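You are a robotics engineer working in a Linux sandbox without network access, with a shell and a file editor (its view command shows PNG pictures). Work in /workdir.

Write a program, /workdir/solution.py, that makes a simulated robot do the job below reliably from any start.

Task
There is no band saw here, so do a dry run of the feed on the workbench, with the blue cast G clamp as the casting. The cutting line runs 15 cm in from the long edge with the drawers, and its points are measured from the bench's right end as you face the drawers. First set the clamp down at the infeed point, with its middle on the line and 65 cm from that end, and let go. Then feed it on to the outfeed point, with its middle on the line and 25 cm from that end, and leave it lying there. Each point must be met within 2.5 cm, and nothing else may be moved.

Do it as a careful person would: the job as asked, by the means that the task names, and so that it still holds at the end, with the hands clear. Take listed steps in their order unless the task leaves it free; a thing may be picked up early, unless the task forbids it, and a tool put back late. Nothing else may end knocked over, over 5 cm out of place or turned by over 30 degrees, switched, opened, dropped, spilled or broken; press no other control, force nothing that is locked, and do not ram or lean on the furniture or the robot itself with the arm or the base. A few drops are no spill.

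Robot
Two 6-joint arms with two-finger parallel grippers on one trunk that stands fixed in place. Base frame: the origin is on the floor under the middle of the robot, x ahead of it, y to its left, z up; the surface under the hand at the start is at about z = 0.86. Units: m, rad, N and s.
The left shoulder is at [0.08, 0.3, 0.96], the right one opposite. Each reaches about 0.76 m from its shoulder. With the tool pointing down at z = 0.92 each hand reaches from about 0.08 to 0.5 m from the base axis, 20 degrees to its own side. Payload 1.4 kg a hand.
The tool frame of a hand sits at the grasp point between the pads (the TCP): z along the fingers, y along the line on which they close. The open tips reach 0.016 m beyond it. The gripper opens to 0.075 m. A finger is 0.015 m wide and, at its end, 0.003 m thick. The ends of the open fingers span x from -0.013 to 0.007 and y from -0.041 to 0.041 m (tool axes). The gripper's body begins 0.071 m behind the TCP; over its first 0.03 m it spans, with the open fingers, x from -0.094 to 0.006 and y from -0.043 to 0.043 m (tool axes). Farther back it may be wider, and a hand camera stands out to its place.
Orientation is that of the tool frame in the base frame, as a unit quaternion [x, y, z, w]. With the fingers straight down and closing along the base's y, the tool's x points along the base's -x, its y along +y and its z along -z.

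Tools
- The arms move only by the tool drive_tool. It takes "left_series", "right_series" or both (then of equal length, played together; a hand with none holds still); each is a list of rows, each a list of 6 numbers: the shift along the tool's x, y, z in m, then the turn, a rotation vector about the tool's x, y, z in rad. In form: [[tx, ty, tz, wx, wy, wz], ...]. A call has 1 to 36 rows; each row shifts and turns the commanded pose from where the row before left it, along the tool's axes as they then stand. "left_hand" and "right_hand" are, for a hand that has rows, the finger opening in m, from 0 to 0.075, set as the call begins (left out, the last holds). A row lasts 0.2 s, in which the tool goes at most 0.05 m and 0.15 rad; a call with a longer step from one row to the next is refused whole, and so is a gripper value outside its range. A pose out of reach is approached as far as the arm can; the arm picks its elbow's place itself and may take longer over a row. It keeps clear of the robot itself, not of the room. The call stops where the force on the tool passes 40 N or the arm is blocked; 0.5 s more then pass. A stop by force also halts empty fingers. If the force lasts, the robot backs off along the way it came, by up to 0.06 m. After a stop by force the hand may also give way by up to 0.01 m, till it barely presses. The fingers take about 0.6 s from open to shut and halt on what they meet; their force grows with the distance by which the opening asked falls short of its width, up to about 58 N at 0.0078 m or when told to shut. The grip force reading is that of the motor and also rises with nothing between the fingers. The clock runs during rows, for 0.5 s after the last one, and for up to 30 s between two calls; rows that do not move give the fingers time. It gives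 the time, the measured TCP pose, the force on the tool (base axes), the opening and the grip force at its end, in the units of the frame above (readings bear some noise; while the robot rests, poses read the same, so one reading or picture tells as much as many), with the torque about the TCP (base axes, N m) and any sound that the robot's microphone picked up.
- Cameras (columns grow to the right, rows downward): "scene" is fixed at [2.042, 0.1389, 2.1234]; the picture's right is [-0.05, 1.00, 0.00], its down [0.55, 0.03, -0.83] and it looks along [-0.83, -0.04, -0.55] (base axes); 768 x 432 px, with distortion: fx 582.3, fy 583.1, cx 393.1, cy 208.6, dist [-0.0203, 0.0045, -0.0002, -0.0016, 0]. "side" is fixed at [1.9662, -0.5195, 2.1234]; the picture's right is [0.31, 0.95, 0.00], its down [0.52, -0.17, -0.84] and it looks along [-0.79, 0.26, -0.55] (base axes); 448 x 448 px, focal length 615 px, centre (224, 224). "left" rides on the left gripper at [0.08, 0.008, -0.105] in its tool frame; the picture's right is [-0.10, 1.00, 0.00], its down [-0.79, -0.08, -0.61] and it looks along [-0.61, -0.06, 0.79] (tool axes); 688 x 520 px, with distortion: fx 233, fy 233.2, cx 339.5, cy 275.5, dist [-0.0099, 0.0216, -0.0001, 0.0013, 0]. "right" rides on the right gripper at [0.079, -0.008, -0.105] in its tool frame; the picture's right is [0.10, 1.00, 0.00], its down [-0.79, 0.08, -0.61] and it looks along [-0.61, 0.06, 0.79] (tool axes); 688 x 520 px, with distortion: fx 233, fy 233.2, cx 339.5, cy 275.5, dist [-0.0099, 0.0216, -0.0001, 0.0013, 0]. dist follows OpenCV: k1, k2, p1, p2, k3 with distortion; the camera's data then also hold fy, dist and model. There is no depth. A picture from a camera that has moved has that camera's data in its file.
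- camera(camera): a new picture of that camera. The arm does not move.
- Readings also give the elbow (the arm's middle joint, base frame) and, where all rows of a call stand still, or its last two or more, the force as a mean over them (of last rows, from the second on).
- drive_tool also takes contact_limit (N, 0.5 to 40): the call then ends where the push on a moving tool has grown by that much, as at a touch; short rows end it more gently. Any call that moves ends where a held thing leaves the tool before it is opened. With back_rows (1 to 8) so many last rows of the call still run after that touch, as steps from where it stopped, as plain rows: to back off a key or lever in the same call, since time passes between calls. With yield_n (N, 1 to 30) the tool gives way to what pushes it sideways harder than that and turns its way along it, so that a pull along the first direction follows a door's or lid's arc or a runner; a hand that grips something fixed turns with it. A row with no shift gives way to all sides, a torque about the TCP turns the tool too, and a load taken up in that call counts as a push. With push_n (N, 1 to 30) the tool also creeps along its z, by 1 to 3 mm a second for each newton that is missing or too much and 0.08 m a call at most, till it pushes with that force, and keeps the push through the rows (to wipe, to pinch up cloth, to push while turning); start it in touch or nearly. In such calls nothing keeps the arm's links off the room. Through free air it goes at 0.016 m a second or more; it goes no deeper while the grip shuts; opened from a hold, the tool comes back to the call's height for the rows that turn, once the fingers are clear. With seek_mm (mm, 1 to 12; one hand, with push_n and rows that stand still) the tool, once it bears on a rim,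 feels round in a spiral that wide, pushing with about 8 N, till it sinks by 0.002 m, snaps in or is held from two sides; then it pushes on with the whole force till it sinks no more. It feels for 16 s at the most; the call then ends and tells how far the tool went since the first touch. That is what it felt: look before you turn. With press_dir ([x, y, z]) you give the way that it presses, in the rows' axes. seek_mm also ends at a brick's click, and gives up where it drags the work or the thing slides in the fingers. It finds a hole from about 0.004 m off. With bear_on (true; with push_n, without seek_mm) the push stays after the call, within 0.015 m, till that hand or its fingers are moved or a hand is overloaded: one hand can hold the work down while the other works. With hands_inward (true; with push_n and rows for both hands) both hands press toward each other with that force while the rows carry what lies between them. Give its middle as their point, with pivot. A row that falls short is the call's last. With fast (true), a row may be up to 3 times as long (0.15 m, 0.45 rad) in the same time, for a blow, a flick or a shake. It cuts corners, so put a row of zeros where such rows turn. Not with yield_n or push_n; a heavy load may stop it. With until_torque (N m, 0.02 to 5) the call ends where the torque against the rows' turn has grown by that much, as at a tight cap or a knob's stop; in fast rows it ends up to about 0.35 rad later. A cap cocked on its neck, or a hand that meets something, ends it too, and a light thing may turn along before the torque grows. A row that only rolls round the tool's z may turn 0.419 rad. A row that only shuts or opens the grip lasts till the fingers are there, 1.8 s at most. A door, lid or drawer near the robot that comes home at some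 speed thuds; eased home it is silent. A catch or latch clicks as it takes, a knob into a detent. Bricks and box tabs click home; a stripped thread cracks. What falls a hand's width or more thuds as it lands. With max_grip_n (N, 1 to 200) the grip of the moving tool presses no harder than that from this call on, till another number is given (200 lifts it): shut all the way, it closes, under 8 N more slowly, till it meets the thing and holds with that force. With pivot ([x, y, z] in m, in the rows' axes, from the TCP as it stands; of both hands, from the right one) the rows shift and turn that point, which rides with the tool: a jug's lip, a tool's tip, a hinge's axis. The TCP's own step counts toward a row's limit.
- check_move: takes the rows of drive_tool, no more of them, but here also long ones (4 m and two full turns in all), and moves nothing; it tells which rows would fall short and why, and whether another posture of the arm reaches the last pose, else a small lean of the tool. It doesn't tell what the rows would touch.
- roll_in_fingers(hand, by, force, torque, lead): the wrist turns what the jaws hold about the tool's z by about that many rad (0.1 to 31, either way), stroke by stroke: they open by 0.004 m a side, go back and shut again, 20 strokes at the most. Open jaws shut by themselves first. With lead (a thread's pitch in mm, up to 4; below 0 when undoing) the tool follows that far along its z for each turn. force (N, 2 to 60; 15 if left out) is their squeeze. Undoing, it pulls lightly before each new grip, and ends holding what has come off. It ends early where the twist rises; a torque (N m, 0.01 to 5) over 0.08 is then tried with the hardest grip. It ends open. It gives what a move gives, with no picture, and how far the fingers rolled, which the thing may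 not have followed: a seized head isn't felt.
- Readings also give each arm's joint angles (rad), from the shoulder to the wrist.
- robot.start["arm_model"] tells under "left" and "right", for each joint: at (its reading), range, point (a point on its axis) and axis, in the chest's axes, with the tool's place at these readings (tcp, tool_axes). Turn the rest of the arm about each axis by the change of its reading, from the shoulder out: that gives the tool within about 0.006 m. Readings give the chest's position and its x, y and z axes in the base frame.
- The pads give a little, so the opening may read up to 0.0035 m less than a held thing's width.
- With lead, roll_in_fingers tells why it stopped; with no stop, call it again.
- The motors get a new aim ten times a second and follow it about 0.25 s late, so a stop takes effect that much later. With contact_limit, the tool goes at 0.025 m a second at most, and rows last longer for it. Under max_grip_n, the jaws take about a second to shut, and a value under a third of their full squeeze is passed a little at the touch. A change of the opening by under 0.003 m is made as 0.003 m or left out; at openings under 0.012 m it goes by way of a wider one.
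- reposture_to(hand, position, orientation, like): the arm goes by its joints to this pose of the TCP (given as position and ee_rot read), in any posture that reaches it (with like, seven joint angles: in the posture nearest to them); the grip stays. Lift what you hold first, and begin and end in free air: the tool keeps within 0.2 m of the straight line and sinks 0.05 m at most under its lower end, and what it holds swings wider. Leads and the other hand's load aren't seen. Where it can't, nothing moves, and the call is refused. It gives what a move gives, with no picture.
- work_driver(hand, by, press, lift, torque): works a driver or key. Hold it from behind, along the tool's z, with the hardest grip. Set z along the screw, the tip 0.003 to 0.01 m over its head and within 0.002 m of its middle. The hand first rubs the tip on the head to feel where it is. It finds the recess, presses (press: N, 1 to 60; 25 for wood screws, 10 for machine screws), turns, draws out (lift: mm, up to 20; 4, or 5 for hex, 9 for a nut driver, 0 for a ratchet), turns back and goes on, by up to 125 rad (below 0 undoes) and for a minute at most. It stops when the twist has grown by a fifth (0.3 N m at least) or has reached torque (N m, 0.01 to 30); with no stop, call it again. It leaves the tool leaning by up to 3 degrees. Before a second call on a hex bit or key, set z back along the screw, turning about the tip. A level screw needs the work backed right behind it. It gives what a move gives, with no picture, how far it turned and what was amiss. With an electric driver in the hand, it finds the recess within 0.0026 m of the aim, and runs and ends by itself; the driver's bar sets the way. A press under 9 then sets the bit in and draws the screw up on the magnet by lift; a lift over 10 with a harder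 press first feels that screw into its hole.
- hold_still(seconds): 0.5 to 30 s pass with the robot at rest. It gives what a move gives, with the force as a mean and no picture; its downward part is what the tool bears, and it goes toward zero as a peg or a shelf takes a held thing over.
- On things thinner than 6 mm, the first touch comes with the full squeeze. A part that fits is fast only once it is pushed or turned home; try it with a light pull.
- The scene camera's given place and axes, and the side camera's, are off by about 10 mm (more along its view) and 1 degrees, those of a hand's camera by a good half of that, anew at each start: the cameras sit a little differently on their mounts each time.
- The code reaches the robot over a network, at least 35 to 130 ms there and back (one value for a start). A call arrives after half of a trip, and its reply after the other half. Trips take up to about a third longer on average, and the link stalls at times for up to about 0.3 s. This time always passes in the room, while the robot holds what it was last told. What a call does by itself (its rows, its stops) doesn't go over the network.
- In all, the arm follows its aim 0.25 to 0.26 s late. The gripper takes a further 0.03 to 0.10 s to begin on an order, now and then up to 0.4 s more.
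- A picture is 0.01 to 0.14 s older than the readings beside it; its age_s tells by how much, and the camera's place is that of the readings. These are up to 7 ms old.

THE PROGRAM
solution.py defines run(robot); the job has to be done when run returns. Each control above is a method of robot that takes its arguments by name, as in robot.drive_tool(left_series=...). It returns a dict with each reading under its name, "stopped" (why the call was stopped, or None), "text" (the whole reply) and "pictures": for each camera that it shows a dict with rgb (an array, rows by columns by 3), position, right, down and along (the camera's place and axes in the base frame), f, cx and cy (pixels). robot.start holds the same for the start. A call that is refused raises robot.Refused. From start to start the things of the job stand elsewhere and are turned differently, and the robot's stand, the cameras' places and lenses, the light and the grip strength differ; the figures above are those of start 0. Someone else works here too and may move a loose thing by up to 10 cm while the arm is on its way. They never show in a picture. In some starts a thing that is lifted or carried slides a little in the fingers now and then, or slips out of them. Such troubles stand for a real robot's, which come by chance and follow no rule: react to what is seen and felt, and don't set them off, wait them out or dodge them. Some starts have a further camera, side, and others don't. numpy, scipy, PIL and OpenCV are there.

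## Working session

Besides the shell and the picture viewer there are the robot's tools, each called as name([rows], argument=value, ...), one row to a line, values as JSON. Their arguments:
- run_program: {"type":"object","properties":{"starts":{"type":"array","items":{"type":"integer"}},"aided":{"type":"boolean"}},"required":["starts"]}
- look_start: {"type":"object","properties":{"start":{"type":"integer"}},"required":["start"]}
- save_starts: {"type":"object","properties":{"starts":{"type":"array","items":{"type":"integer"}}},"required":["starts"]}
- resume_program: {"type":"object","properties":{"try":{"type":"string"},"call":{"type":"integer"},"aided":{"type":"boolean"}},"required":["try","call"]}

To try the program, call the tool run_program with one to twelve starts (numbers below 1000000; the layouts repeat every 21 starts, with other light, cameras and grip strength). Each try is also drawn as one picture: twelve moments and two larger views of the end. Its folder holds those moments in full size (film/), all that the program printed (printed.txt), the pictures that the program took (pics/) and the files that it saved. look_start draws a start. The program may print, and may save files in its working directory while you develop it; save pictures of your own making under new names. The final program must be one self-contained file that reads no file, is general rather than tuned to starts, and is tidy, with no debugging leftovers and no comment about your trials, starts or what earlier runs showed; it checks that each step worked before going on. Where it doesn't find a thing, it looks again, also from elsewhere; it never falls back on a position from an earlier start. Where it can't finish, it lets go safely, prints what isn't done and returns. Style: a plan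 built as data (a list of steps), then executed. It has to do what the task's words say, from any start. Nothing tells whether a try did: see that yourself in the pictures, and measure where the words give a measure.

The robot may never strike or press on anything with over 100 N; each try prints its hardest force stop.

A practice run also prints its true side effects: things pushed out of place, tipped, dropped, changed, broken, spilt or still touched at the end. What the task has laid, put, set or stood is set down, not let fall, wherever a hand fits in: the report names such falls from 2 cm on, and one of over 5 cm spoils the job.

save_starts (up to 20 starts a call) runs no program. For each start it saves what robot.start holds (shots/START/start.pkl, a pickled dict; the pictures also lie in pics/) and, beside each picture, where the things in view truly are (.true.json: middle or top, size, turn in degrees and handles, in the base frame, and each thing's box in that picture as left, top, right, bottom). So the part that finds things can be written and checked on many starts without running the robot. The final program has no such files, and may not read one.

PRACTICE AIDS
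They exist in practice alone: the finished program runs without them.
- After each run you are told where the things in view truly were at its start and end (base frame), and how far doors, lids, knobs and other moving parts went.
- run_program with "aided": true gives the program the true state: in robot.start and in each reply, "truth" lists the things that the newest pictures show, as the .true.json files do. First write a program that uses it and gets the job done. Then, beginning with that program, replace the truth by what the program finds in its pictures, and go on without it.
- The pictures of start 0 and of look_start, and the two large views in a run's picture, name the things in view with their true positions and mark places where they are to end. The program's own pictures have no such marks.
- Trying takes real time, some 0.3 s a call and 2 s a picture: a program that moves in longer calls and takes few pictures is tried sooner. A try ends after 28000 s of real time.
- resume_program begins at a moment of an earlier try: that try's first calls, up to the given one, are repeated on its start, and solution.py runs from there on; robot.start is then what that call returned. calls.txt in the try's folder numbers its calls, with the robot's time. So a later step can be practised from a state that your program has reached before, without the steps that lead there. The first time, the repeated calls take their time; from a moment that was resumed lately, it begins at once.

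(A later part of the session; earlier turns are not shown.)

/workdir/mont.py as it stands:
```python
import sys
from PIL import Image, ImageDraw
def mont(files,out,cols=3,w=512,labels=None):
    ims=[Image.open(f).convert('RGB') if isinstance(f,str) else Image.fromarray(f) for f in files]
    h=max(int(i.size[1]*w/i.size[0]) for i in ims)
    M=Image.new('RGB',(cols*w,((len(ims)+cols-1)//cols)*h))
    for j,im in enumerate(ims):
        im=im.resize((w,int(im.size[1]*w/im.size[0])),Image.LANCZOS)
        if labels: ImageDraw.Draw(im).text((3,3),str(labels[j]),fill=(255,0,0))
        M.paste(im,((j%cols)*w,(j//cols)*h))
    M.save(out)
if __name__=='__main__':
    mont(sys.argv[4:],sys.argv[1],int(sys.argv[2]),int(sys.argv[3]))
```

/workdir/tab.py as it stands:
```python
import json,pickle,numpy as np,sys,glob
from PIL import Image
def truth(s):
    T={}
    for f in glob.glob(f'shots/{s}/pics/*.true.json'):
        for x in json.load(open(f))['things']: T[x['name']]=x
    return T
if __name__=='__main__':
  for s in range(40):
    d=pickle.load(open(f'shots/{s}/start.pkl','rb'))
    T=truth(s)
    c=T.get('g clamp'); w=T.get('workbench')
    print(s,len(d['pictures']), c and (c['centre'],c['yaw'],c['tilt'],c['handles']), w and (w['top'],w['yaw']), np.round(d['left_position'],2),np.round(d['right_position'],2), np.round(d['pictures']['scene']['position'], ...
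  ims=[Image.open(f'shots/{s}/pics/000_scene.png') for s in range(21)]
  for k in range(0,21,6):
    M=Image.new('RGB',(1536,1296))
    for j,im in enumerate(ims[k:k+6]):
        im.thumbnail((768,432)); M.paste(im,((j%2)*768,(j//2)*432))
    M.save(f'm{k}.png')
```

```bash
cd /workdir; ls runs/004_start0 runs/004_start0/pics | head -40; head -60 runs/004_start0/printed.txt | cut -c1-400; head -12 runs/004_start0/calls.txt | cut -c1-300
```

```text
runs/004_start0:
calls.txt
film
film.png
log.pkl
pics
printed.txt
solution.py

runs/004_start0/pics:
000_left.json
000_left.png
000_right.json
000_right.png
000_scene.json
000_scene.png
000_side.json
000_side.png
003_right.json
003_right.png
004_left.json
004_left.png
007_right.json
007_right.png
010_right.json
010_right.png
012_right.json
012_right.png
014_right.json
014_right.png
016_right.json
016_right.png
018_right.json
018_right.png
021_right.json
021_right.png
023_right.json
023_right.png
025_right.json
025_right.png
right cmd [ 0.397 -0.3    0.985] err mm [ 0.3 -1.3 -4.2] deg [0.  0.9 0.1] F [-2.9, 0.5, -2.4] w 0.0751 t 1.2 None []
time: 1.2
left_position: [0.3983, 0.2997, 0.8855]
left_ee_rot: [0.004, 1.0, 0.004, 0.003]
left_contact_force: [0.0, 0.1, 0.3]
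left_moment: [0.02, 0.02, -0.01]
left_grip_width: 0.0751
left_finger_force: 0.1
left_joint angles: [0.005, 0.466, 0.0, 1.627, 1.045, 1.578, -0.003]
left_elbow: [0.198, 0.2992, 1.1961]
right_position: [0.3971, -0.3014, 0.9805]
right_ee_rot: [-0.001, 1.0, 0.0, -0.008]
right_contact_force: [-2.9, 0.5, -2.4]
right_moment: [-0.01, -0.04, -0.01]
right_grip_width: 0.0751
right_finger_force: 0.1
right_joint angles: [-0.003, 0.445, 0.0, 1.281, 1.433, 1.571, -0.005]
right_elbow: [0.194, -0.3, 1.1981]
right joints allow a turn about the tool's z of: [2.094, -2.094]
chest position: [-0.0001, 0.0, 0.96]
chest axes: [[1.0, 0.0, 0.0], [0.0, 1.0, 0.0], [0.0, 0.0, 1.0]]
['stopped', 'text', 'time', 'left_position', 'left_ee_rot', 'left_contact_force', 'left_moment', 'left_grip_width', 'left_finger_force', 'left_joint angles', 'left_elbow', 'right_position', 'right_ee_rot', 'right_contact_force', 'right_moment', 'right_grip_width', 'right_finger_force', 'right_joint angles', 'right_elbow', "right joints allow a turn about the tool's z of", 'chest position', 'chest 
left cmd [0.398 0.3   0.985] err mm [-0.9 -0.3 -4.7] deg [ 0.2  0.7 -0.3] F [-2.4, -0.1, -2.4] w 0.0751 t 2.3 None []
taken
['stopped', 'text', 'taken', 'truth', 'pictures']
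left cmd [0.33 0.45 1.  ] err mm [ 0.4  1.2 -2.6] deg [0.2 0.2 0. ] F [6.1, 2.1, 2.2] w 0.0751 t 4.1 None []
right cmd [ 0.42 -0.3   1.1 ] err mm [-19.2  -1.  -92.3] deg [ 0.  -0.6  0.1] F [-4.3, 0.0, -1.7] w 0.0751 t 4.8 None []
right cmd [ 0.45 -0.25  1.15] err mm [ -38.5  -33.3 -128.6] deg [0.2 6.  0.4] F [2.5, -1.0, 0.2] w 0.0751 t 5.6 None []
right cmd [ 0.45 -0.1   1.1 ] err mm [ -47.4  -32.  -126.8] deg [0.3 6.6 0.5] F [0.2, -0.5, -1.0] w 0.0751 t 7.0 None []
right cmd [ 0.45 -0.1   1.  ] err mm [ -53.   -30.  -121.2] deg [0.1 5.2 0.1] F [3.0, 2.1, 1.7] w 0.0751 t 8.2 None []
right cmd [ 0.45 -0.1   0.93] err mm [-55.9 -30.1 -56.3] deg [0.8 2.6 0. ] F [2.8, 1.6, 31.8] w 0.0747 t 9.2 None []
right cmd [0.45 0.   0.95] err mm [ -59.5 -117.   -65.5] deg [-15.8   5.6   0.9] F [-2.6, -17.5, 27.2] w 0.0729 t 10.4 None []
right cmd [0.45 0.1  0.95] err mm [ -69.  -220.2  -59.2] deg [-36.3  12.9  -1.1] F [-2.8, -2.1, 0.7] w 0.0722 t 11.5 stopped in row 3 (right hand): the force on the tool passed its limit at 42 N (the readings are from after the stop); the commanded pose is now the measured one []
right cmd [0.45 0.   1.  ] err mm [ -55.5 -145.6  -57.2] deg [-23.4   3.  -24.9] F [-4.6, -2.7, -0.9] w 0.0722 t 13.5 None []
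right cmd [ 0.42 -0.2   1.05] err mm [-40.4  33.6 -94.8] deg [-19.6  -9.3 -47.9] F [5.4, 3.3, 1.0] w 0.0722 t 14.5 None []
right cmd [ 0.42 -0.2   1.05] err mm [-42.6  32.7 -92.2] deg [-19.6  -8.4 -47.2] F [4.9, 2.2, 1.6] w 0.0722 t 17.9 None []
right cmd [ 0.42 -0.2   1.05] err mm [-41.3  29.1 -91.8] deg [-20.5  -1.9 -11.2] F [5.6, 3.9, 2.1] w 0.0722 t 19.9 None []
right cmd [ 0.4  -0.35  0.93] err mm [-69.7   5.4 -34.7] deg [-20.2  -2.1 -11.4] F [3.6, 1.6, 1.9] w 0.0722 t 22.9 None []
right cmd [ 0.33 -0.45  1.  ] err mm [-89.5  50.1 -11. ] deg [-20.4  -1.7 -11.2] F [0.4, 0.7, -2.6] w 0.0722 t 24.2 None []
left cmd [0.42 0.3  1.1 ] err mm [-69.8 116.4 -81.5] deg [ 0.2 -0.2 15.5] F [-4.2, -1.5, -2.3] w 0.0751 t 25.3 None []
left cmd [0.45 0.15 1.1 ] err mm [-33.  130.  -81.1] deg [-0.2 -0.1 15.2] F [1.4, 0.7, 1.4] w 0.0751 t 26.7 None []
left cmd [0.45 0.1  1.  ] err mm [-20.3 134.2 -80. ] deg [ 0.7 -0.3 15.5] F [-6.5, 0.5, 0.1] w 0.0751 t 28.0 None []
left cmd [0.45 0.1  0.93] err mm [-15.9 133.  -45.6] deg [-1.  -2.1 15.6] F [4.4, 2.7, 17.2] w 0.0747 t 29.0 None []
left cmd [0.45 0.1  0.93] err mm [ 18.6 101.8 -41.2] deg [-8.  -9.3 15.6] F [0.6, -5.0, 15.5] w 0.0747 t 32.4 None []
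left cmd [0.45 0.1  0.93] err mm [-12.  125.3 -50.6] deg [-2.6 -2.3 13.7] F [-7.4, 2.1, 15.8] w 0.0747 t 35.8 None []
left cmd [0.45 0.   0.95] err mm [ 1.000e-01  1.833e+02 -6.990e+01] deg [10.4 -0.5 19.1] F [-4.3, 9.9, 4.6] w 0.0751 t 36.9 None []
1 1.2 s drive_tool
2 2.3 s drive_tool
3 2.4 s camera
4 2.4 s camera
5 4.1 s drive_tool
6 4.8 s drive_tool
7 4.8 s camera
8 5.6 s drive_tool
9 5.6 s camera
10 7.0 s drive_tool
11 7.0 s camera
12 8.2 s drive_tool
```

```bash
cd /workdir; cat > base.py <<'E'
import numpy as np, pickle, cv2
from scipy.spatial.transform import Rotation as Rot
def rv(v): return cv2.Rodrigues(np.array(v,float))[0]
def lg(R): return Rot.from_matrix(R).as_rotvec()
def tool(yaw=0,tilt=0,az=0):
    yaw,tilt,az=np.radians([yaw,tilt,az])
    return rv(np.array([np.sin(az),-np.cos(az),0])*tilt)@rv([0,0,yaw])@np.diag([-1.,1,-1])
LOG=[]
class Kin:
    def __init__(s,start,hand):
        m=start['arm_model'][hand]; s.idx=[i for i,r in enumerate(m['range']) if r[1]>r[0]]
        s.at=np.array(m['at'])[s.idx]; s.rng=np.array(m['range'])[s.idx]
        c=np.array(start['chest position']); 
        s.pt=np.array(m['point'])[s.idx]+c; s.ax=np.array(m['axis'])[s.idx]; s.ax/=np.linalg.norm(s.ax,axis=1)[:,None]
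        s.tcp=np.array(m['tcp'])+c; s.R=Rot.from_matrix(np.array(m['tool_axes']).T).as_matrix()
    def fk(s,q,jac=False):
        Q=np.eye(3); t=np.zeros(3); P=[];A=[]
        for i in range(6):
            P.append(Q@s.pt[i]+t); A.append(Q@s.ax[i])
            Q=Q@rv(s.ax[i]*(q[i]-s.at[i])); t=P[-1]-Q@s.pt[i]
        p=Q@s.tcp+t
        if jac: return p,Q@s.R,np.c_[np.cross(A,p-np.array(P)),0.2*np.array(A)].T
        return p,Q@s.R
    def ik(s,p,R,q0=None,m=0.04):
        q=(s.at if q0 is None else q0).copy()
        for _ in range(40):
            a,B,J=s.fk(q,True); e=np.r_[p-a,0.2*lg(R@B.T)]
            if np.linalg.norm(e)<3e-4: return q
            d=J.T@np.linalg.solve(J@J.T+1e-4*np.eye(6),e); d*=min(1,0.4/np.abs(d).max())
            q=np.clip(q+d,s.rng[:,0]+m,s.rng[:,1]-m)
        return None
class Arm(Kin):
    def __init__(s,robot,h):
        Kin.__init__(s,robot.start,h); s.robot=robot; s.h=h; s.read(robot.start)
    def read(s,r):
        s.r=r; s.p=np.array(r[s.h+'_position']); s.Rm=Rot.from_quat(r[s.h+'_ee_rot']).as_matrix(); s.q=np.array(r[s.h+'_joint angles'])[s.idx]
    def go(s,p,R,step=0.04,turn=0.12,grip=None,still=0,**kw):
        p=np.array(p,float); w=lg(s.Rm.T@R)
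        n=max(1,int(np.ceil(max(np.linalg.norm(p-s.p)/step,np.linalg.norm(w)/turn))))
        q=s.q
        for i in range(1,n+1):
            q=s.ik(s.p+(p-s.p)*i/n,s.Rm@rv(w*i/n),q,0.0)
            if q is None: print('UNREACHABLE',p,i,n); return None
        rows=[[*((s.Rm@rv(w*i/n)).T@(p-s.p)/n),*(w/n)] for i in range(n)]+[[0]*6]*still
        if grip is not None: kw[s.h+'_hand']=grip
        r=s.robot.drive_tool(**{s.h+'_series':[[float(x) for x in a] for a in rows]},**kw)
        s.read(r)
        print(s.h,'cmd',p.round(3),'err mm',((s.p-p)*1000).round(1),'deg',np.degrees(lg(s.Rm@R.T)).round(1),'F',r[s.h+'_contact_force'],'w',r[s.h+'_grip_width'],r[s.h+'_finger_force'],'t',r['time'],r['stopped'] or '',[l for l in r['text'].split('\n') if not l.startswith(('left','right','chest','time'))] or '')
        return r
def snap(robot,cam,tag='',arm=None):
    r=robot.camera(camera=cam); LOG.append((tag,cam,r,arm and arm.r)); return r
def dump():
    pickle.dump(LOG,open('log.pkl','wb'))
E
python3 - <<'E'
from base import *
d=pickle.load(open('shots/0/start.pkl','rb')); K=Kin(d,'right')
for yaw in (0,90):
 for z in (0.95,1.0,1.05,1.1,1.15,1.2,1.3):
    print(yaw,z,[next((t for t in range(-30,80,5) if K.ik(np.array([x,-0.3,z]),tool(yaw,t)) is not None),None) for x in (0.3,0.35,0.4,0.45,0.5,0.55,0.6,0.65)])
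E
```

```text
0 0.95 [-15, -10, -5, 0, 5, 15, 25, 35]
0 1.0 [-5, 0, 5, 10, 15, 20, 30, 40]
0 1.05 [10, 10, 10, 15, 20, 30, 40, 50]
0 1.1 [20, 20, 20, 25, 30, 35, 45, 55]
0 1.15 [35, 30, 30, 35, 40, 45, 55, 65]
0 1.2 [45, 40, 40, 45, 50, 55, 65, 70]
0 1.3 [65, 60, 65, 65, 70, 75, None, None]
90 0.95 [-15, -15, -10, -5, 0, 10, 15, 25]
90 1.0 [-5, -5, 0, 5, 10, 15, 20, 30]
90 1.05 [10, 10, 10, 10, 15, 20, 30, 40]
90 1.1 [20, 20, 20, 20, 25, 30, 35, 45]
90 1.15 [30, 30, 30, 30, 30, 35, 45, 55]
90 1.2 [40, 40, 35, 40, 40, 45, 55, 60]
90 1.3 [60, 55, 55, 55, 60, 65, 70, None]
```

```bash
cd /workdir; cat base.py > solution.py; cat >> solution.py <<'E'
def run(robot):
    LOG.append(('start','',robot.start,robot.start))
    L,R=Arm(robot,'left'),Arm(robot,'right')
    R.go(R.p+[0,0,0.09],tool(0,5)); snap(robot,'right','',R)
    L.go(L.p+[0,0,0.09],tool(0,5)); snap(robot,'left','',L)
    L.go([0.33,0.45,0.98],tool(20))
    for p,o in [([0.45,-0.3,1.05],(0,20,0)),([0.45,-0.3,1.05],(90,20,0)),([0.45,-0.3,0.97],(90,0,0)),([0.45,-0.3,0.97],(-90,0,0)),([0.45,-0.3,0.94],(0,0,0)),([0.45,-0.1,0.97],(30,10,30)),([0.45,-0.1,0.97],(100,5,30)),([0.45,0.1,0.95],(90,30,45)),([0.45,0.1,0.95],(0,35,20)),([0.45,-0.1,1.1],(90,25,20)),([0.45,-0.1,1.15],(100,45,-15)),([0.45,-0.1,1.1],(0,30,20))]:
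        R.go(p,tool(*o)); snap(robot,'right','',R)
    R.go([0.33,-0.45,0.98],tool(-20))
    snap(robot,'scene'); snap(robot,'side')
    for p,o in [([0.45,0.3,0.97],(0,5,0)),([0.45,0.3,0.97],(-90,0,0)),([0.45,0.15,0.97],(-90,5,-20)),([0.47,0.1,0.94],(-90,0,0)),([0.45,0.1,0.94],(0,5,0)),([0.45,0.1,0.94],(0,30,0)),([0.45,0.0,0.95],(-30,30,-30)),([0.45,0.2,1.15],(-100,45,25))]:
        L.go(p,tool(*o)); snap(robot,'left','',L)
    dump()
E
```

```text
(no output)
```

run_program(starts=[0], aided=true)

```text
start 0: the program ran to its end; ended at 49 s after 45 calls; force stops 0; side effects: none; picture: runs/005_start0/film.png
truly, at the start (base frame, m): g clamp middle [0.445, 0.103, 0.873], turned -90.0 degrees; workbench top [0.695, 0.42, 0.86], turned -90.0 degrees; middle bench drawer middle [0.516, 0.42, 0.73], slid to 0.0 (shut 0.0, open 0.33); open stain tin middle [0.65, -0.29, 0.918], turned -90.0 degrees; short perch rail middle [0.635, 0.51, 0.879], turned -89.0 degrees; right bench drawer middle [0.516, -0.04, 0.73], slid to 0.0 (shut 0.0, open 0.33); stain cup middle [0.66, 0.08, 0.896], turned -90.0 degrees; red brush middle [0.75, 0.28, 0.865], turned -86.0 degrees; stirring stick middle [0.755, -0.105, 0.862], turned 0.0 degrees; wide paint brush middle [0.815, 0.27, 0.868], turned -87.0 degrees; sanding block middle [0.785, 0.52, 0.875], turned -96.0 degrees
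truly, at the end (base frame, m): g clamp middle [0.517, 0.086, 0.873], turned -99.0 degrees; workbench top [0.695, 0.42, 0.86], turned -90.0 degrees; stain cup middle [0.66, 0.08, 0.896], turned -90.0 degrees; open stain tin middle [0.65, -0.29, 0.918], turned -90.0 degrees; red brush middle [0.75, 0.28, 0.865], turned -86.0 degrees
truly, parts that move: middle bench drawer slides from 0 (shut) to 330 (open) mm: 0 at the start, 0 to 0 on the way, 0 at the end; right bench drawer slides from 0 (shut) to 330 (open) mm: 0 at the start, 0 to 0 on the way, 0 at the end
right cmd [ 0.397 -0.3    0.975] err mm [ 0.6 -0.4 -3.3] deg [-0.   0.6  0.2] F [5.8, -0.1, 1.2] w 0.0751 0.1 t 1.4  
left cmd [0.398 0.3   0.975] err mm [-0.7 -0.7 -5.1] deg [ 0.1  1.2 -0.1] F [0.3, 0.4, -2.1] w 0.0751 0.2 t 2.6  
left cmd [0.33 0.45 0.98] err mm [-1.1  0.4  2.8] deg [ 0.  -0.9  0.4] F [-3.6, -1.9, -2.8] w 0.0751 0.0 t 4.2  
right cmd [ 0.45 -0.3   1.05] err mm [-2.5 -0.2  1.6] deg [ 0.1 -0.1  0. ] F [1.2, -0.3, 0.3] w 0.0751 0.0 t 5.3  
right cmd [ 0.45 -0.3   1.05] err mm [ 1.6 -1.4 -0.6] deg [ 0.3  0.1 -0.7] F [4.0, -0.4, 1.6] w 0.0751 0.1 t 8.7  
right cmd [ 0.45 -0.3   0.97] err mm [-1.9  2.5  5.2] deg [-0.3 -1.1  0.3] F [-1.2, 0.4, -0.9] w 0.0751 0.0 t 9.9  
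UNREACHABLE [ 0.45 -0.3   0.97] 6 27
right cmd [ 0.45 -0.3   0.94] err mm [ 0.9 -0.9  2.9] deg [-0.2  0.1  0.5] F [0.1, 0.7, 1.0] w 0.0751 0.0 t 13.4  
right cmd [ 0.45 -0.1   0.97] err mm [-1.3 -1.4 -3.1] deg [ 0.6 -0.1 -0.8] F [-6.8, -4.1, -3.1] w 0.0751 0.0 t 15.2  
right cmd [ 0.45 -0.1   0.97] err mm [ 4.  0. -6.] deg [-0.4  1.1 -0.1] F [-3.5, -2.5, -1.4] w 0.0751 0.0 t 18.0  
right cmd [0.45 0.1  0.95] err mm [-4.7 -2.  10.5] deg [ 0.2 -0.7  0.8] F [-8.1, -9.7, -4.2] w 0.0751 0.1 t 19.8  
right cmd [0.45 0.1  0.95] err mm [ 2.2  5.8 -6.9] deg [ 0.1 -0.1  0.1] F [2.1, 3.3, 1.5] w 0.0751 0.2 t 23.0  
right cmd [ 0.45 -0.1   1.1 ] err mm [ 0.2  0.9 -3.6] deg [-0.3  0.4 -0.7] F [6.6, 4.8, 5.1] w 0.0751 0.0 t 26.5  
right cmd [ 0.45 -0.1   1.15] err mm [ 0.3 -2.4  0.9] deg [0.3 0.5 0.2] F [4.3, 3.9, 5.0] w 0.0751 0.0 t 28.1  
UNREACHABLE [ 0.45 -0.1   1.1 ] 3 16
right cmd [ 0.33 -0.45  0.98] err mm [-2.6 -0.5  4.1] deg [-0.5 -0.6  0.4] F [-3.3, 1.3, -0.7] w 0.0751 0.1 t 32.5  
left cmd [0.45 0.3  0.97] err mm [-0.2  1.3  2.6] deg [-0.3 -1.  -0.4] F [-9.7, 0.2, -4.4] w 0.0751 0.1 t 34.2  
left cmd [0.45 0.3  0.97] err mm [ 1.7 -1.6 -5.4] deg [-0.2  1.3  0.3] F [-0.8, -0.9, -0.8] w 0.0751 0.1 t 37.6  
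left cmd [0.45 0.15 0.97] err mm [-3.5  0.3  2.8] deg [-0.1 -0.6 -0.3] F [-9.5, 5.3, -4.7] w 0.0751 0.0 t 39.0  
UNREACHABLE [0.47 0.1  0.94] 2 2
left cmd [0.45 0.1  0.94] err mm [ 0.5 -1.9  5.8] deg [ 0.1 -0.5 -0.6] F [3.9, -2.1, 2.1] w 0.0751 0.1 t 42.5  
left cmd [0.45 0.1  0.94] err mm [ 1.   1.6 -9.9] deg [0.3 1.4 0.7] F [6.0, -2.8, 0.8] w 0.0751 0.0 t 43.9  
left cmd [0.45 0.   0.95] err mm [0.3 2.1 6.5] deg [-0.2 -1.4  0.4] F [-8.4, 5.1, -4.1] w 0.0751 0.1 t 45.5  
left cmd [0.45 0.2  1.15] err mm [ 2.6 -5.2 -3.1] deg [ 0.1  1.  -0.6] F [2.8, -3.7, 4.6] w 0.0751 0.0 t 48.8
```

```bash
cd /workdir; python3 - <<'E'
import pickle
from mont import mont
L=pickle.load(open('runs/005_start0/log.pkl','rb'))
ims=[];lab=[]
for i,(tag,cam,r,a) in enumerate(L[1:],1):
    c=[t for t in r['truth'] if t['name']=='g clamp'] if isinstance(r['truth'],list) else r['truth']
    print(i,cam,a and a['time'],c and (c[0]['centre'],c[0]['yaw']))
    ims.append(r['pictures'][cam]['rgb']); lab.append(i)
mont(ims,'a.png',5,380,lab)
E
```

```text
1 right 1.4 ([0.445, 0.103, 0.873], -90.0)
2 left 2.6 ([0.445, 0.103, 0.873], -90.0)
3 right 5.3 ([0.445, 0.103, 0.873], -90.0)
4 right 8.7 ([0.445, 0.103, 0.873], -90.0)
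5 right 9.9 ([0.445, 0.103, 0.873], -90.0)
6 right 9.9 ([0.445, 0.103, 0.873], -90.0)
7 right 13.4 ([0.445, 0.103, 0.873], -90.0)
8 right 15.2 ([0.445, 0.103, 0.873], -90.0)
9 right 18.0 ([0.445, 0.103, 0.873], -90.0)
10 right 19.8 ([0.445, 0.103, 0.873], -90.0)
11 right 23.0 ([0.517, 0.086, 0.873], -99.0)
12 right 26.5 ([0.517, 0.086, 0.873], -99.0)
13 right 28.1 ([0.517, 0.086, 0.873], -99.0)
14 right 28.1 ([0.517, 0.086, 0.873], -99.0)
15 scene None ([0.517, 0.086, 0.873], -99.0)
16 side None ([0.517, 0.086, 0.873], -99.0)
17 left 34.2 ([0.517, 0.086, 0.873], -99.0)
18 left 37.6 ([0.517, 0.086, 0.873], -99.0)
19 left 39.0 ([0.517, 0.086, 0.873], -99.0)
20 left 39.0 ([0.517, 0.086, 0.873], -99.0)
21 left 42.5 ([0.517, 0.086, 0.873], -99.0)
22 left 43.9 ([0.517, 0.086, 0.873], -99.0)
23 left 45.5 ([0.517, 0.086, 0.873], -99.0)
24 left 48.8 ([0.517, 0.086, 0.873], -99.0)
```

View /workdir/a.png

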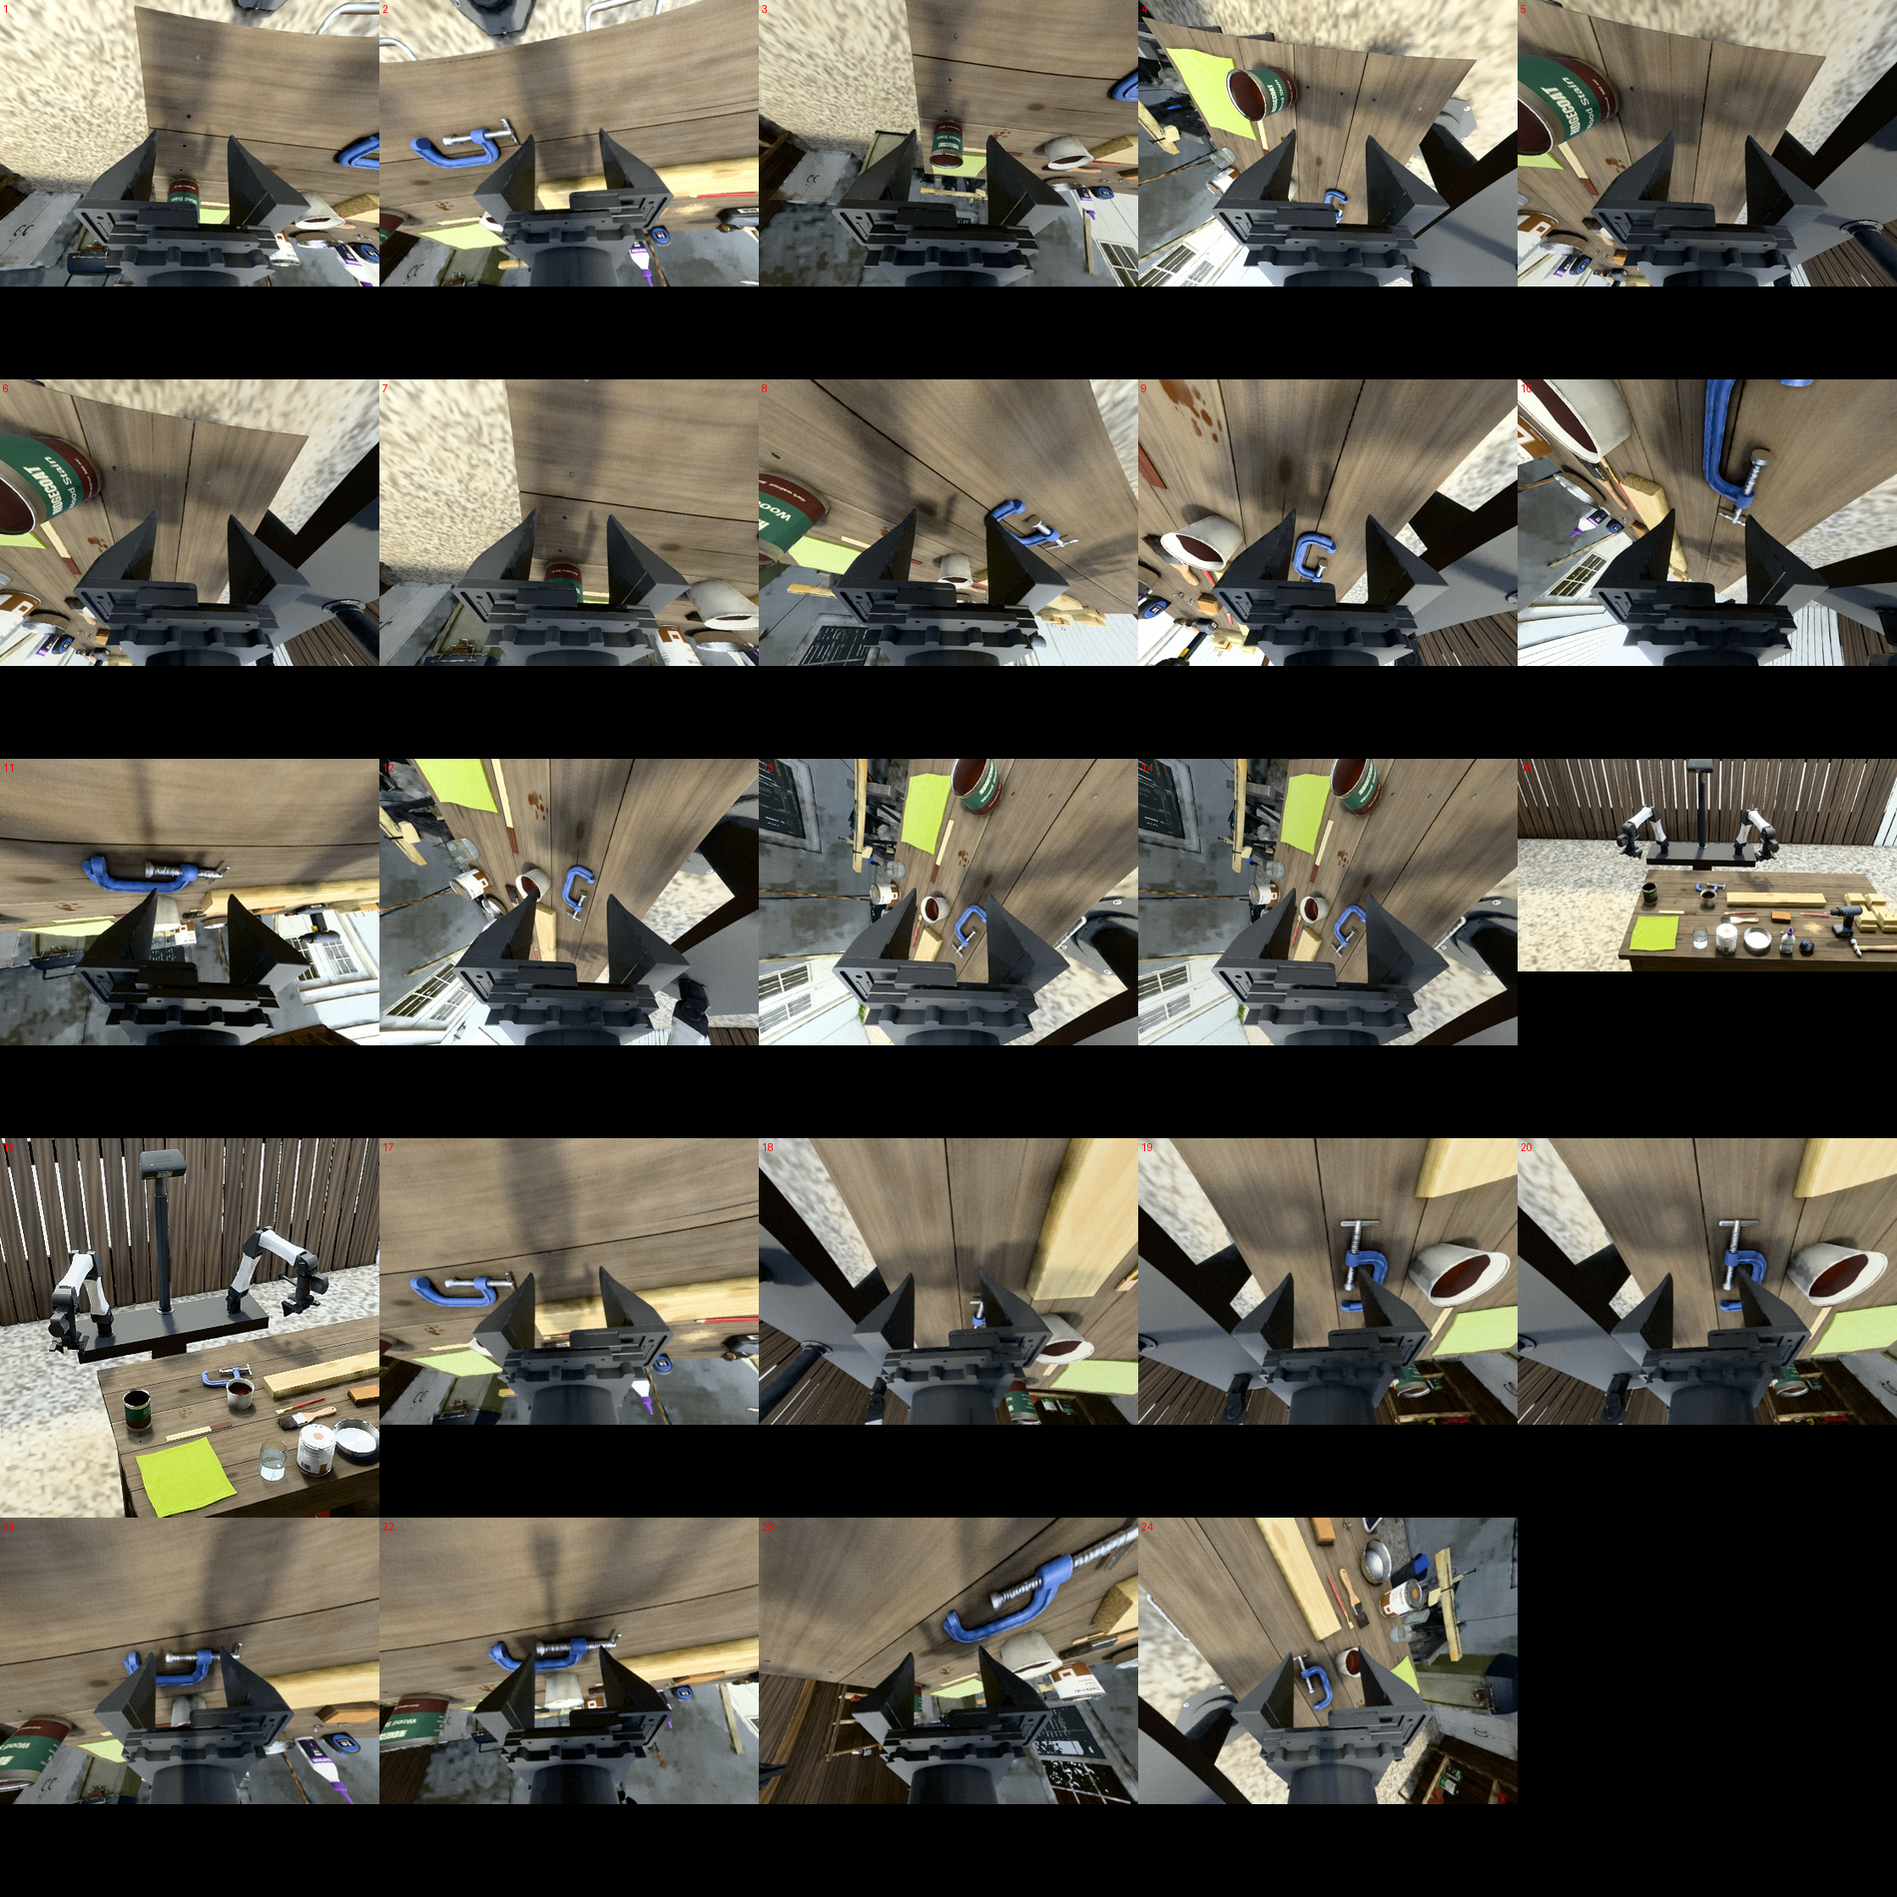

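```bash
cd /workdir; cat > cam.py <<'E'
import numpy as np, cv2, copy
from base import rv, lg
class Cam:
    def __init__(s,p):
        s.rgb=p['rgb']; s.c=np.array(p['position'],float)
        u,_,v=np.linalg.svd(np.array([p['right'],p['down'],p['along']],float)); s.R=u@v
        s.f=np.array([p['f'],p.get('fy',p['f'])]); s.o=np.array([p['cx'],p['cy']])
        s.d=np.array(p.get('dist',[0]*5),float)
        s.K=np.array([[s.f[0],0,s.o[0]],[0,s.f[1],s.o[1]],[0,0,1]])
    def moved(s,x,about=None):
        t=copy.copy(s); Q=rv(x[3:]); a=s.c if about is None else about
        t.c=a+Q@(s.c-a)+x[:3]; t.R=s.R@Q.T; return t
    def proj(s,P):
        X=(np.asarray(P)-s.c)@s.R.T; z=np.maximum(X[...,2],1e-3); x,y=X[...,0]/z,X[...,1]/z
        r=x*x+y*y; k1,k2,p1,p2,k3=s.d; g=1+r*(k1+r*(k2+r*k3))
        return np.stack([x*g+2*p1*x*y+p2*(r+2*x*x),y*g+p1*(r+2*y*y)+2*p2*x*y],-1)*s.f+s.o
    def norm(s,uv):
        return cv2.undistortPointsIter(np.asarray(uv,float).reshape(-1,1,2),s.K,s.d,None,None,(3,30,1e-9)).reshape(-1,2)
    def back(s,uv,z=0.86):
        n=s.norm(uv); d=np.c_[n,np.ones(len(n))]@s.R
        return s.c+d*((z-s.c[2])/d[:,2])[:,None]
    def ortho(s,x0,x1,y0,y1,res,z=0.86):
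        X,Y=np.meshgrid(np.arange(x0,x1,res),np.arange(y0,y1,res),indexing='ij')
        uv=np.clip(s.proj(np.stack([X,Y,np.full_like(X,z)],-1)),-1e4,1e4).astype(np.float32)
        return cv2.remap(s.rgb,uv[...,0],uv[...,1],cv2.INTER_LINEAR)
E
python3 - <<'E'
import pickle
from cam import *
from mont import mont
L=pickle.load(open('runs/005_start0/log.pkl','rb'))
ims=[];lab=[]
for i in (1,2,4,5,8,9,12,15,16,17,19,24):
    tag,cam,r,a=L[i]
    C=Cam(r['pictures'][cam]); o=C.ortho(0.2,0.9,-0.5,0.5,0.0016).copy()
    px=lambda x,y:(int((y+0.5)/0.0016),int((x-0.2)/0.0016))
    cv2.line(o,px(0.31,-0.38),px(0.31,0.5),(255,0,0),1); cv2.line(o,px(0.31,-0.38),px(0.9,-0.38),(255,0,0),1)
    ims.append(o); lab.append(i)
mont(ims,'a.png',3,625,lab)
E
```

```text
(no output)
```

View /workdir/a.png

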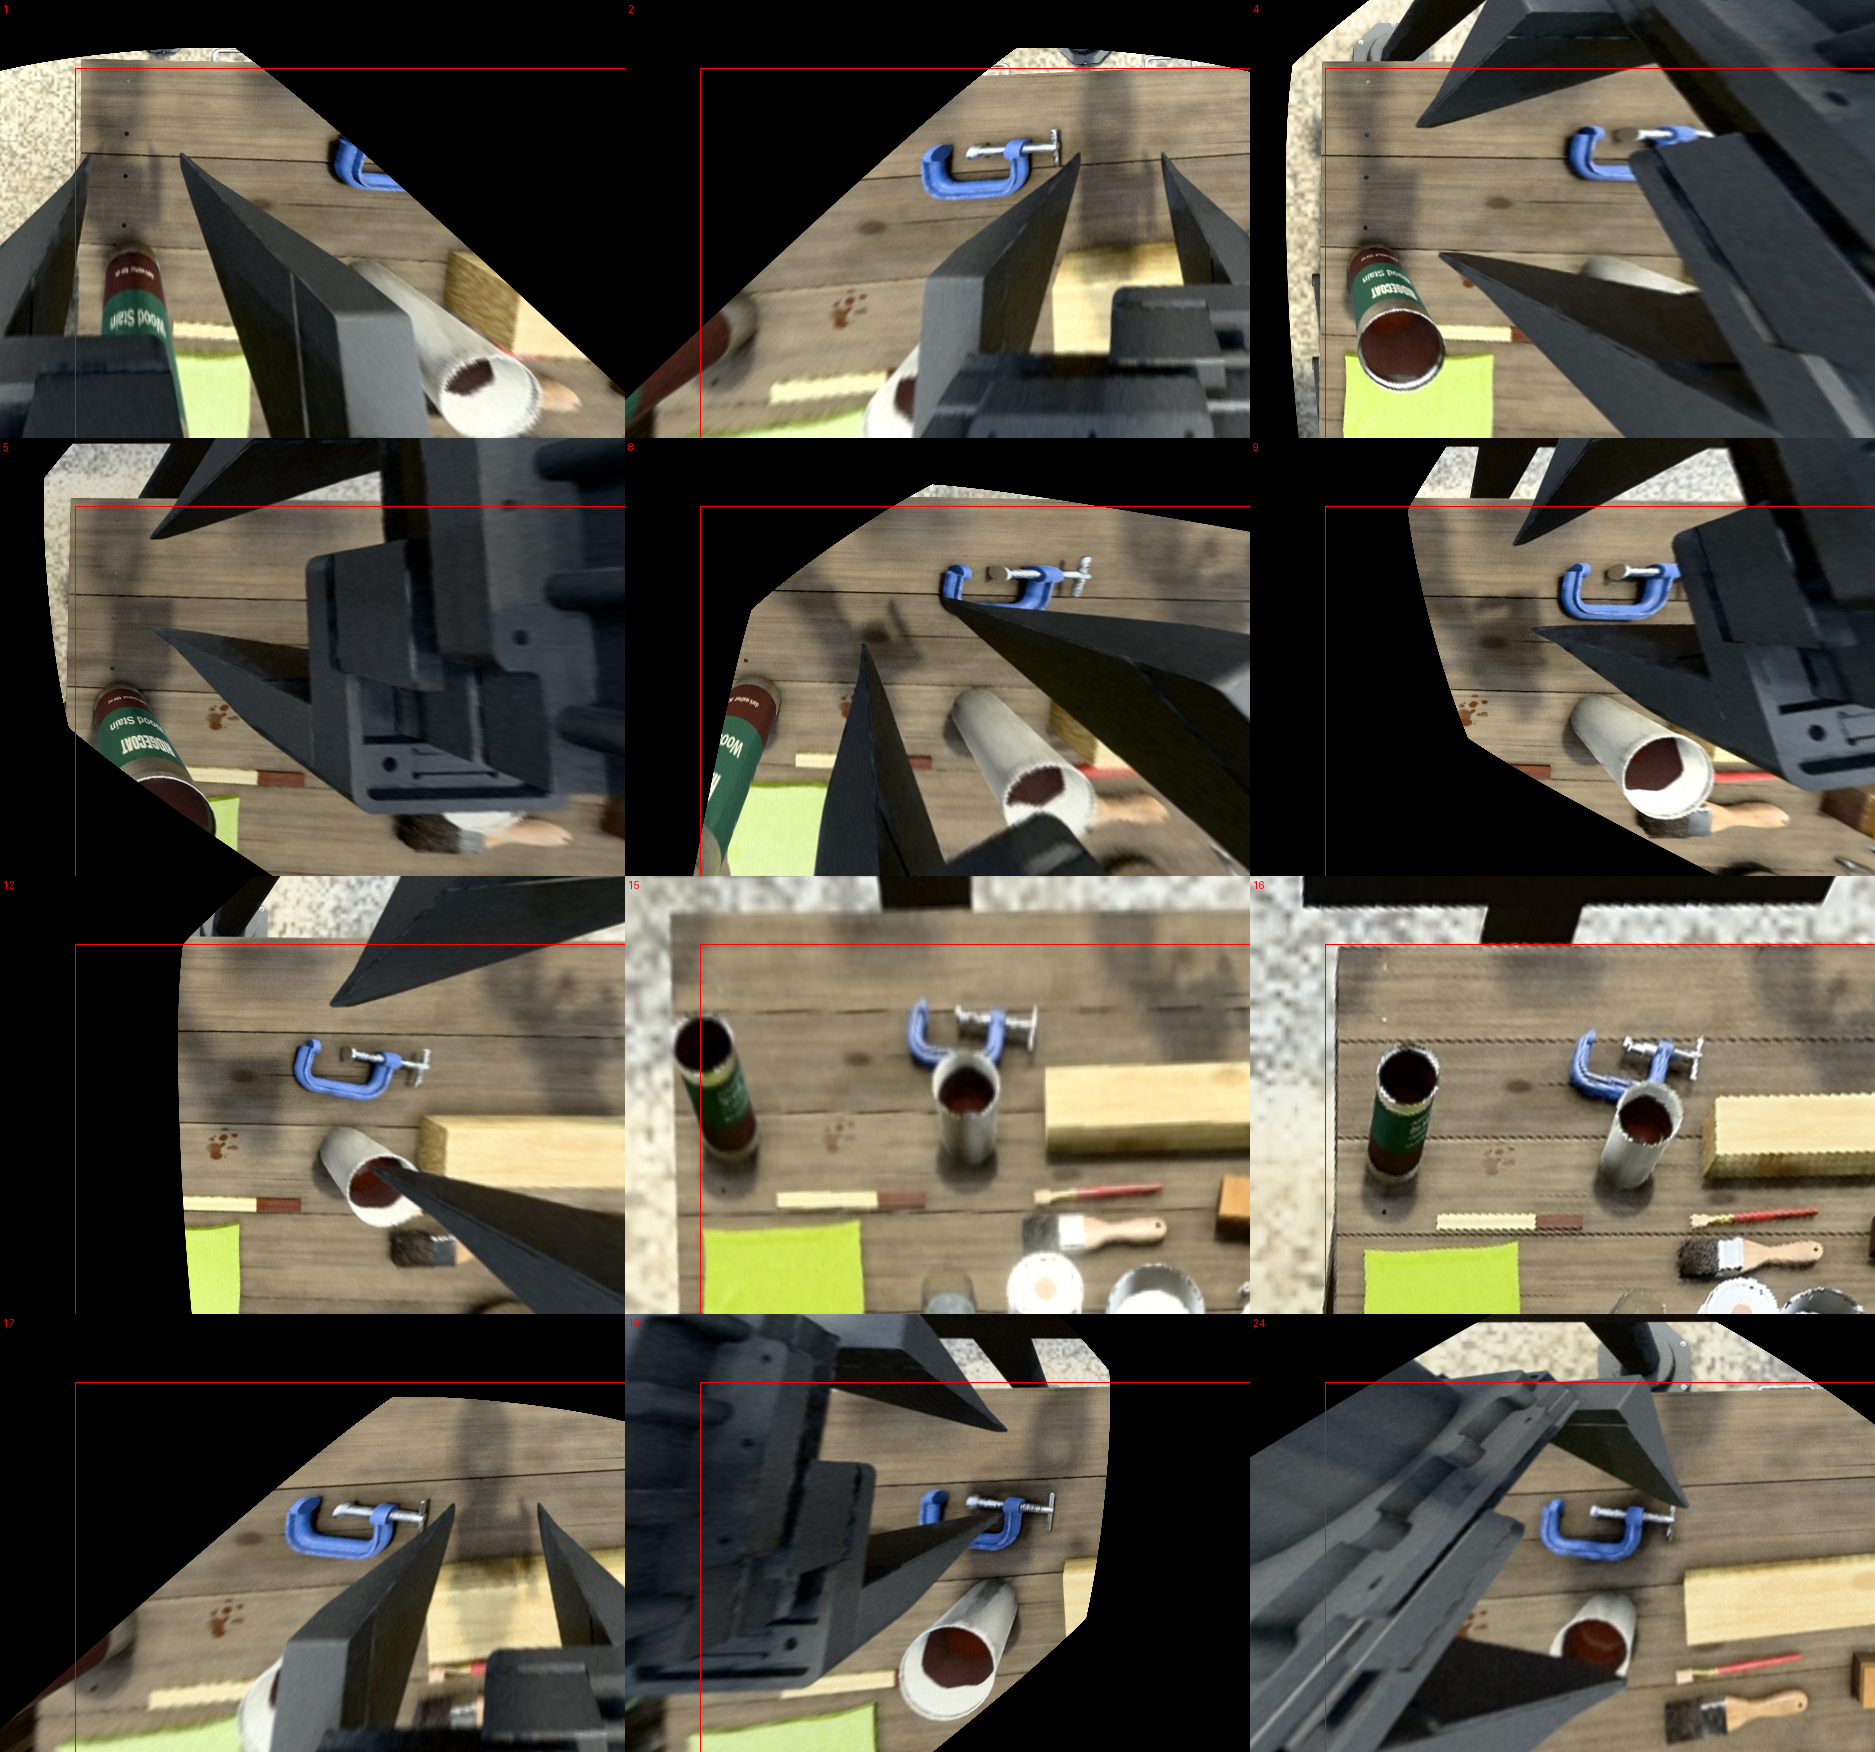

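```bash
cd /workdir; python3 - <<'E'
import pickle
from cam import *
from mont import mont
from tab import truth
ims=[];lab=[]
for s,c in ((10,'scene'),(35,'scene'),(2,'scene'),(1,'scene'),(15,'scene'),(14,'scene')):
    d=pickle.load(open(f'shots/{s}/start.pkl','rb')); t=truth(s)['g clamp']['centre']
    C=Cam(d['pictures'][c]); ims.append(C.ortho(t[0]-0.09,t[0]+0.09,t[1]-0.14,t[1]+0.14,0.0005,0.873)); lab.append(f'{s} {(C.c-t).round(2)}')
L=pickle.load(open('runs/005_start0/log.pkl','rb'))
ims+= [L[10][2]['pictures']['right']['rgb'][:260,200:600].copy(), L[23][2]['pictures']['left']['rgb'][:260,288:].copy(), L[11][2]['pictures']['right']['rgb'][100:300,120:440].copy()]; lab+=['','','']
mont(ims,'a.png',3,560,lab)
E
```

```text
(no output)
```

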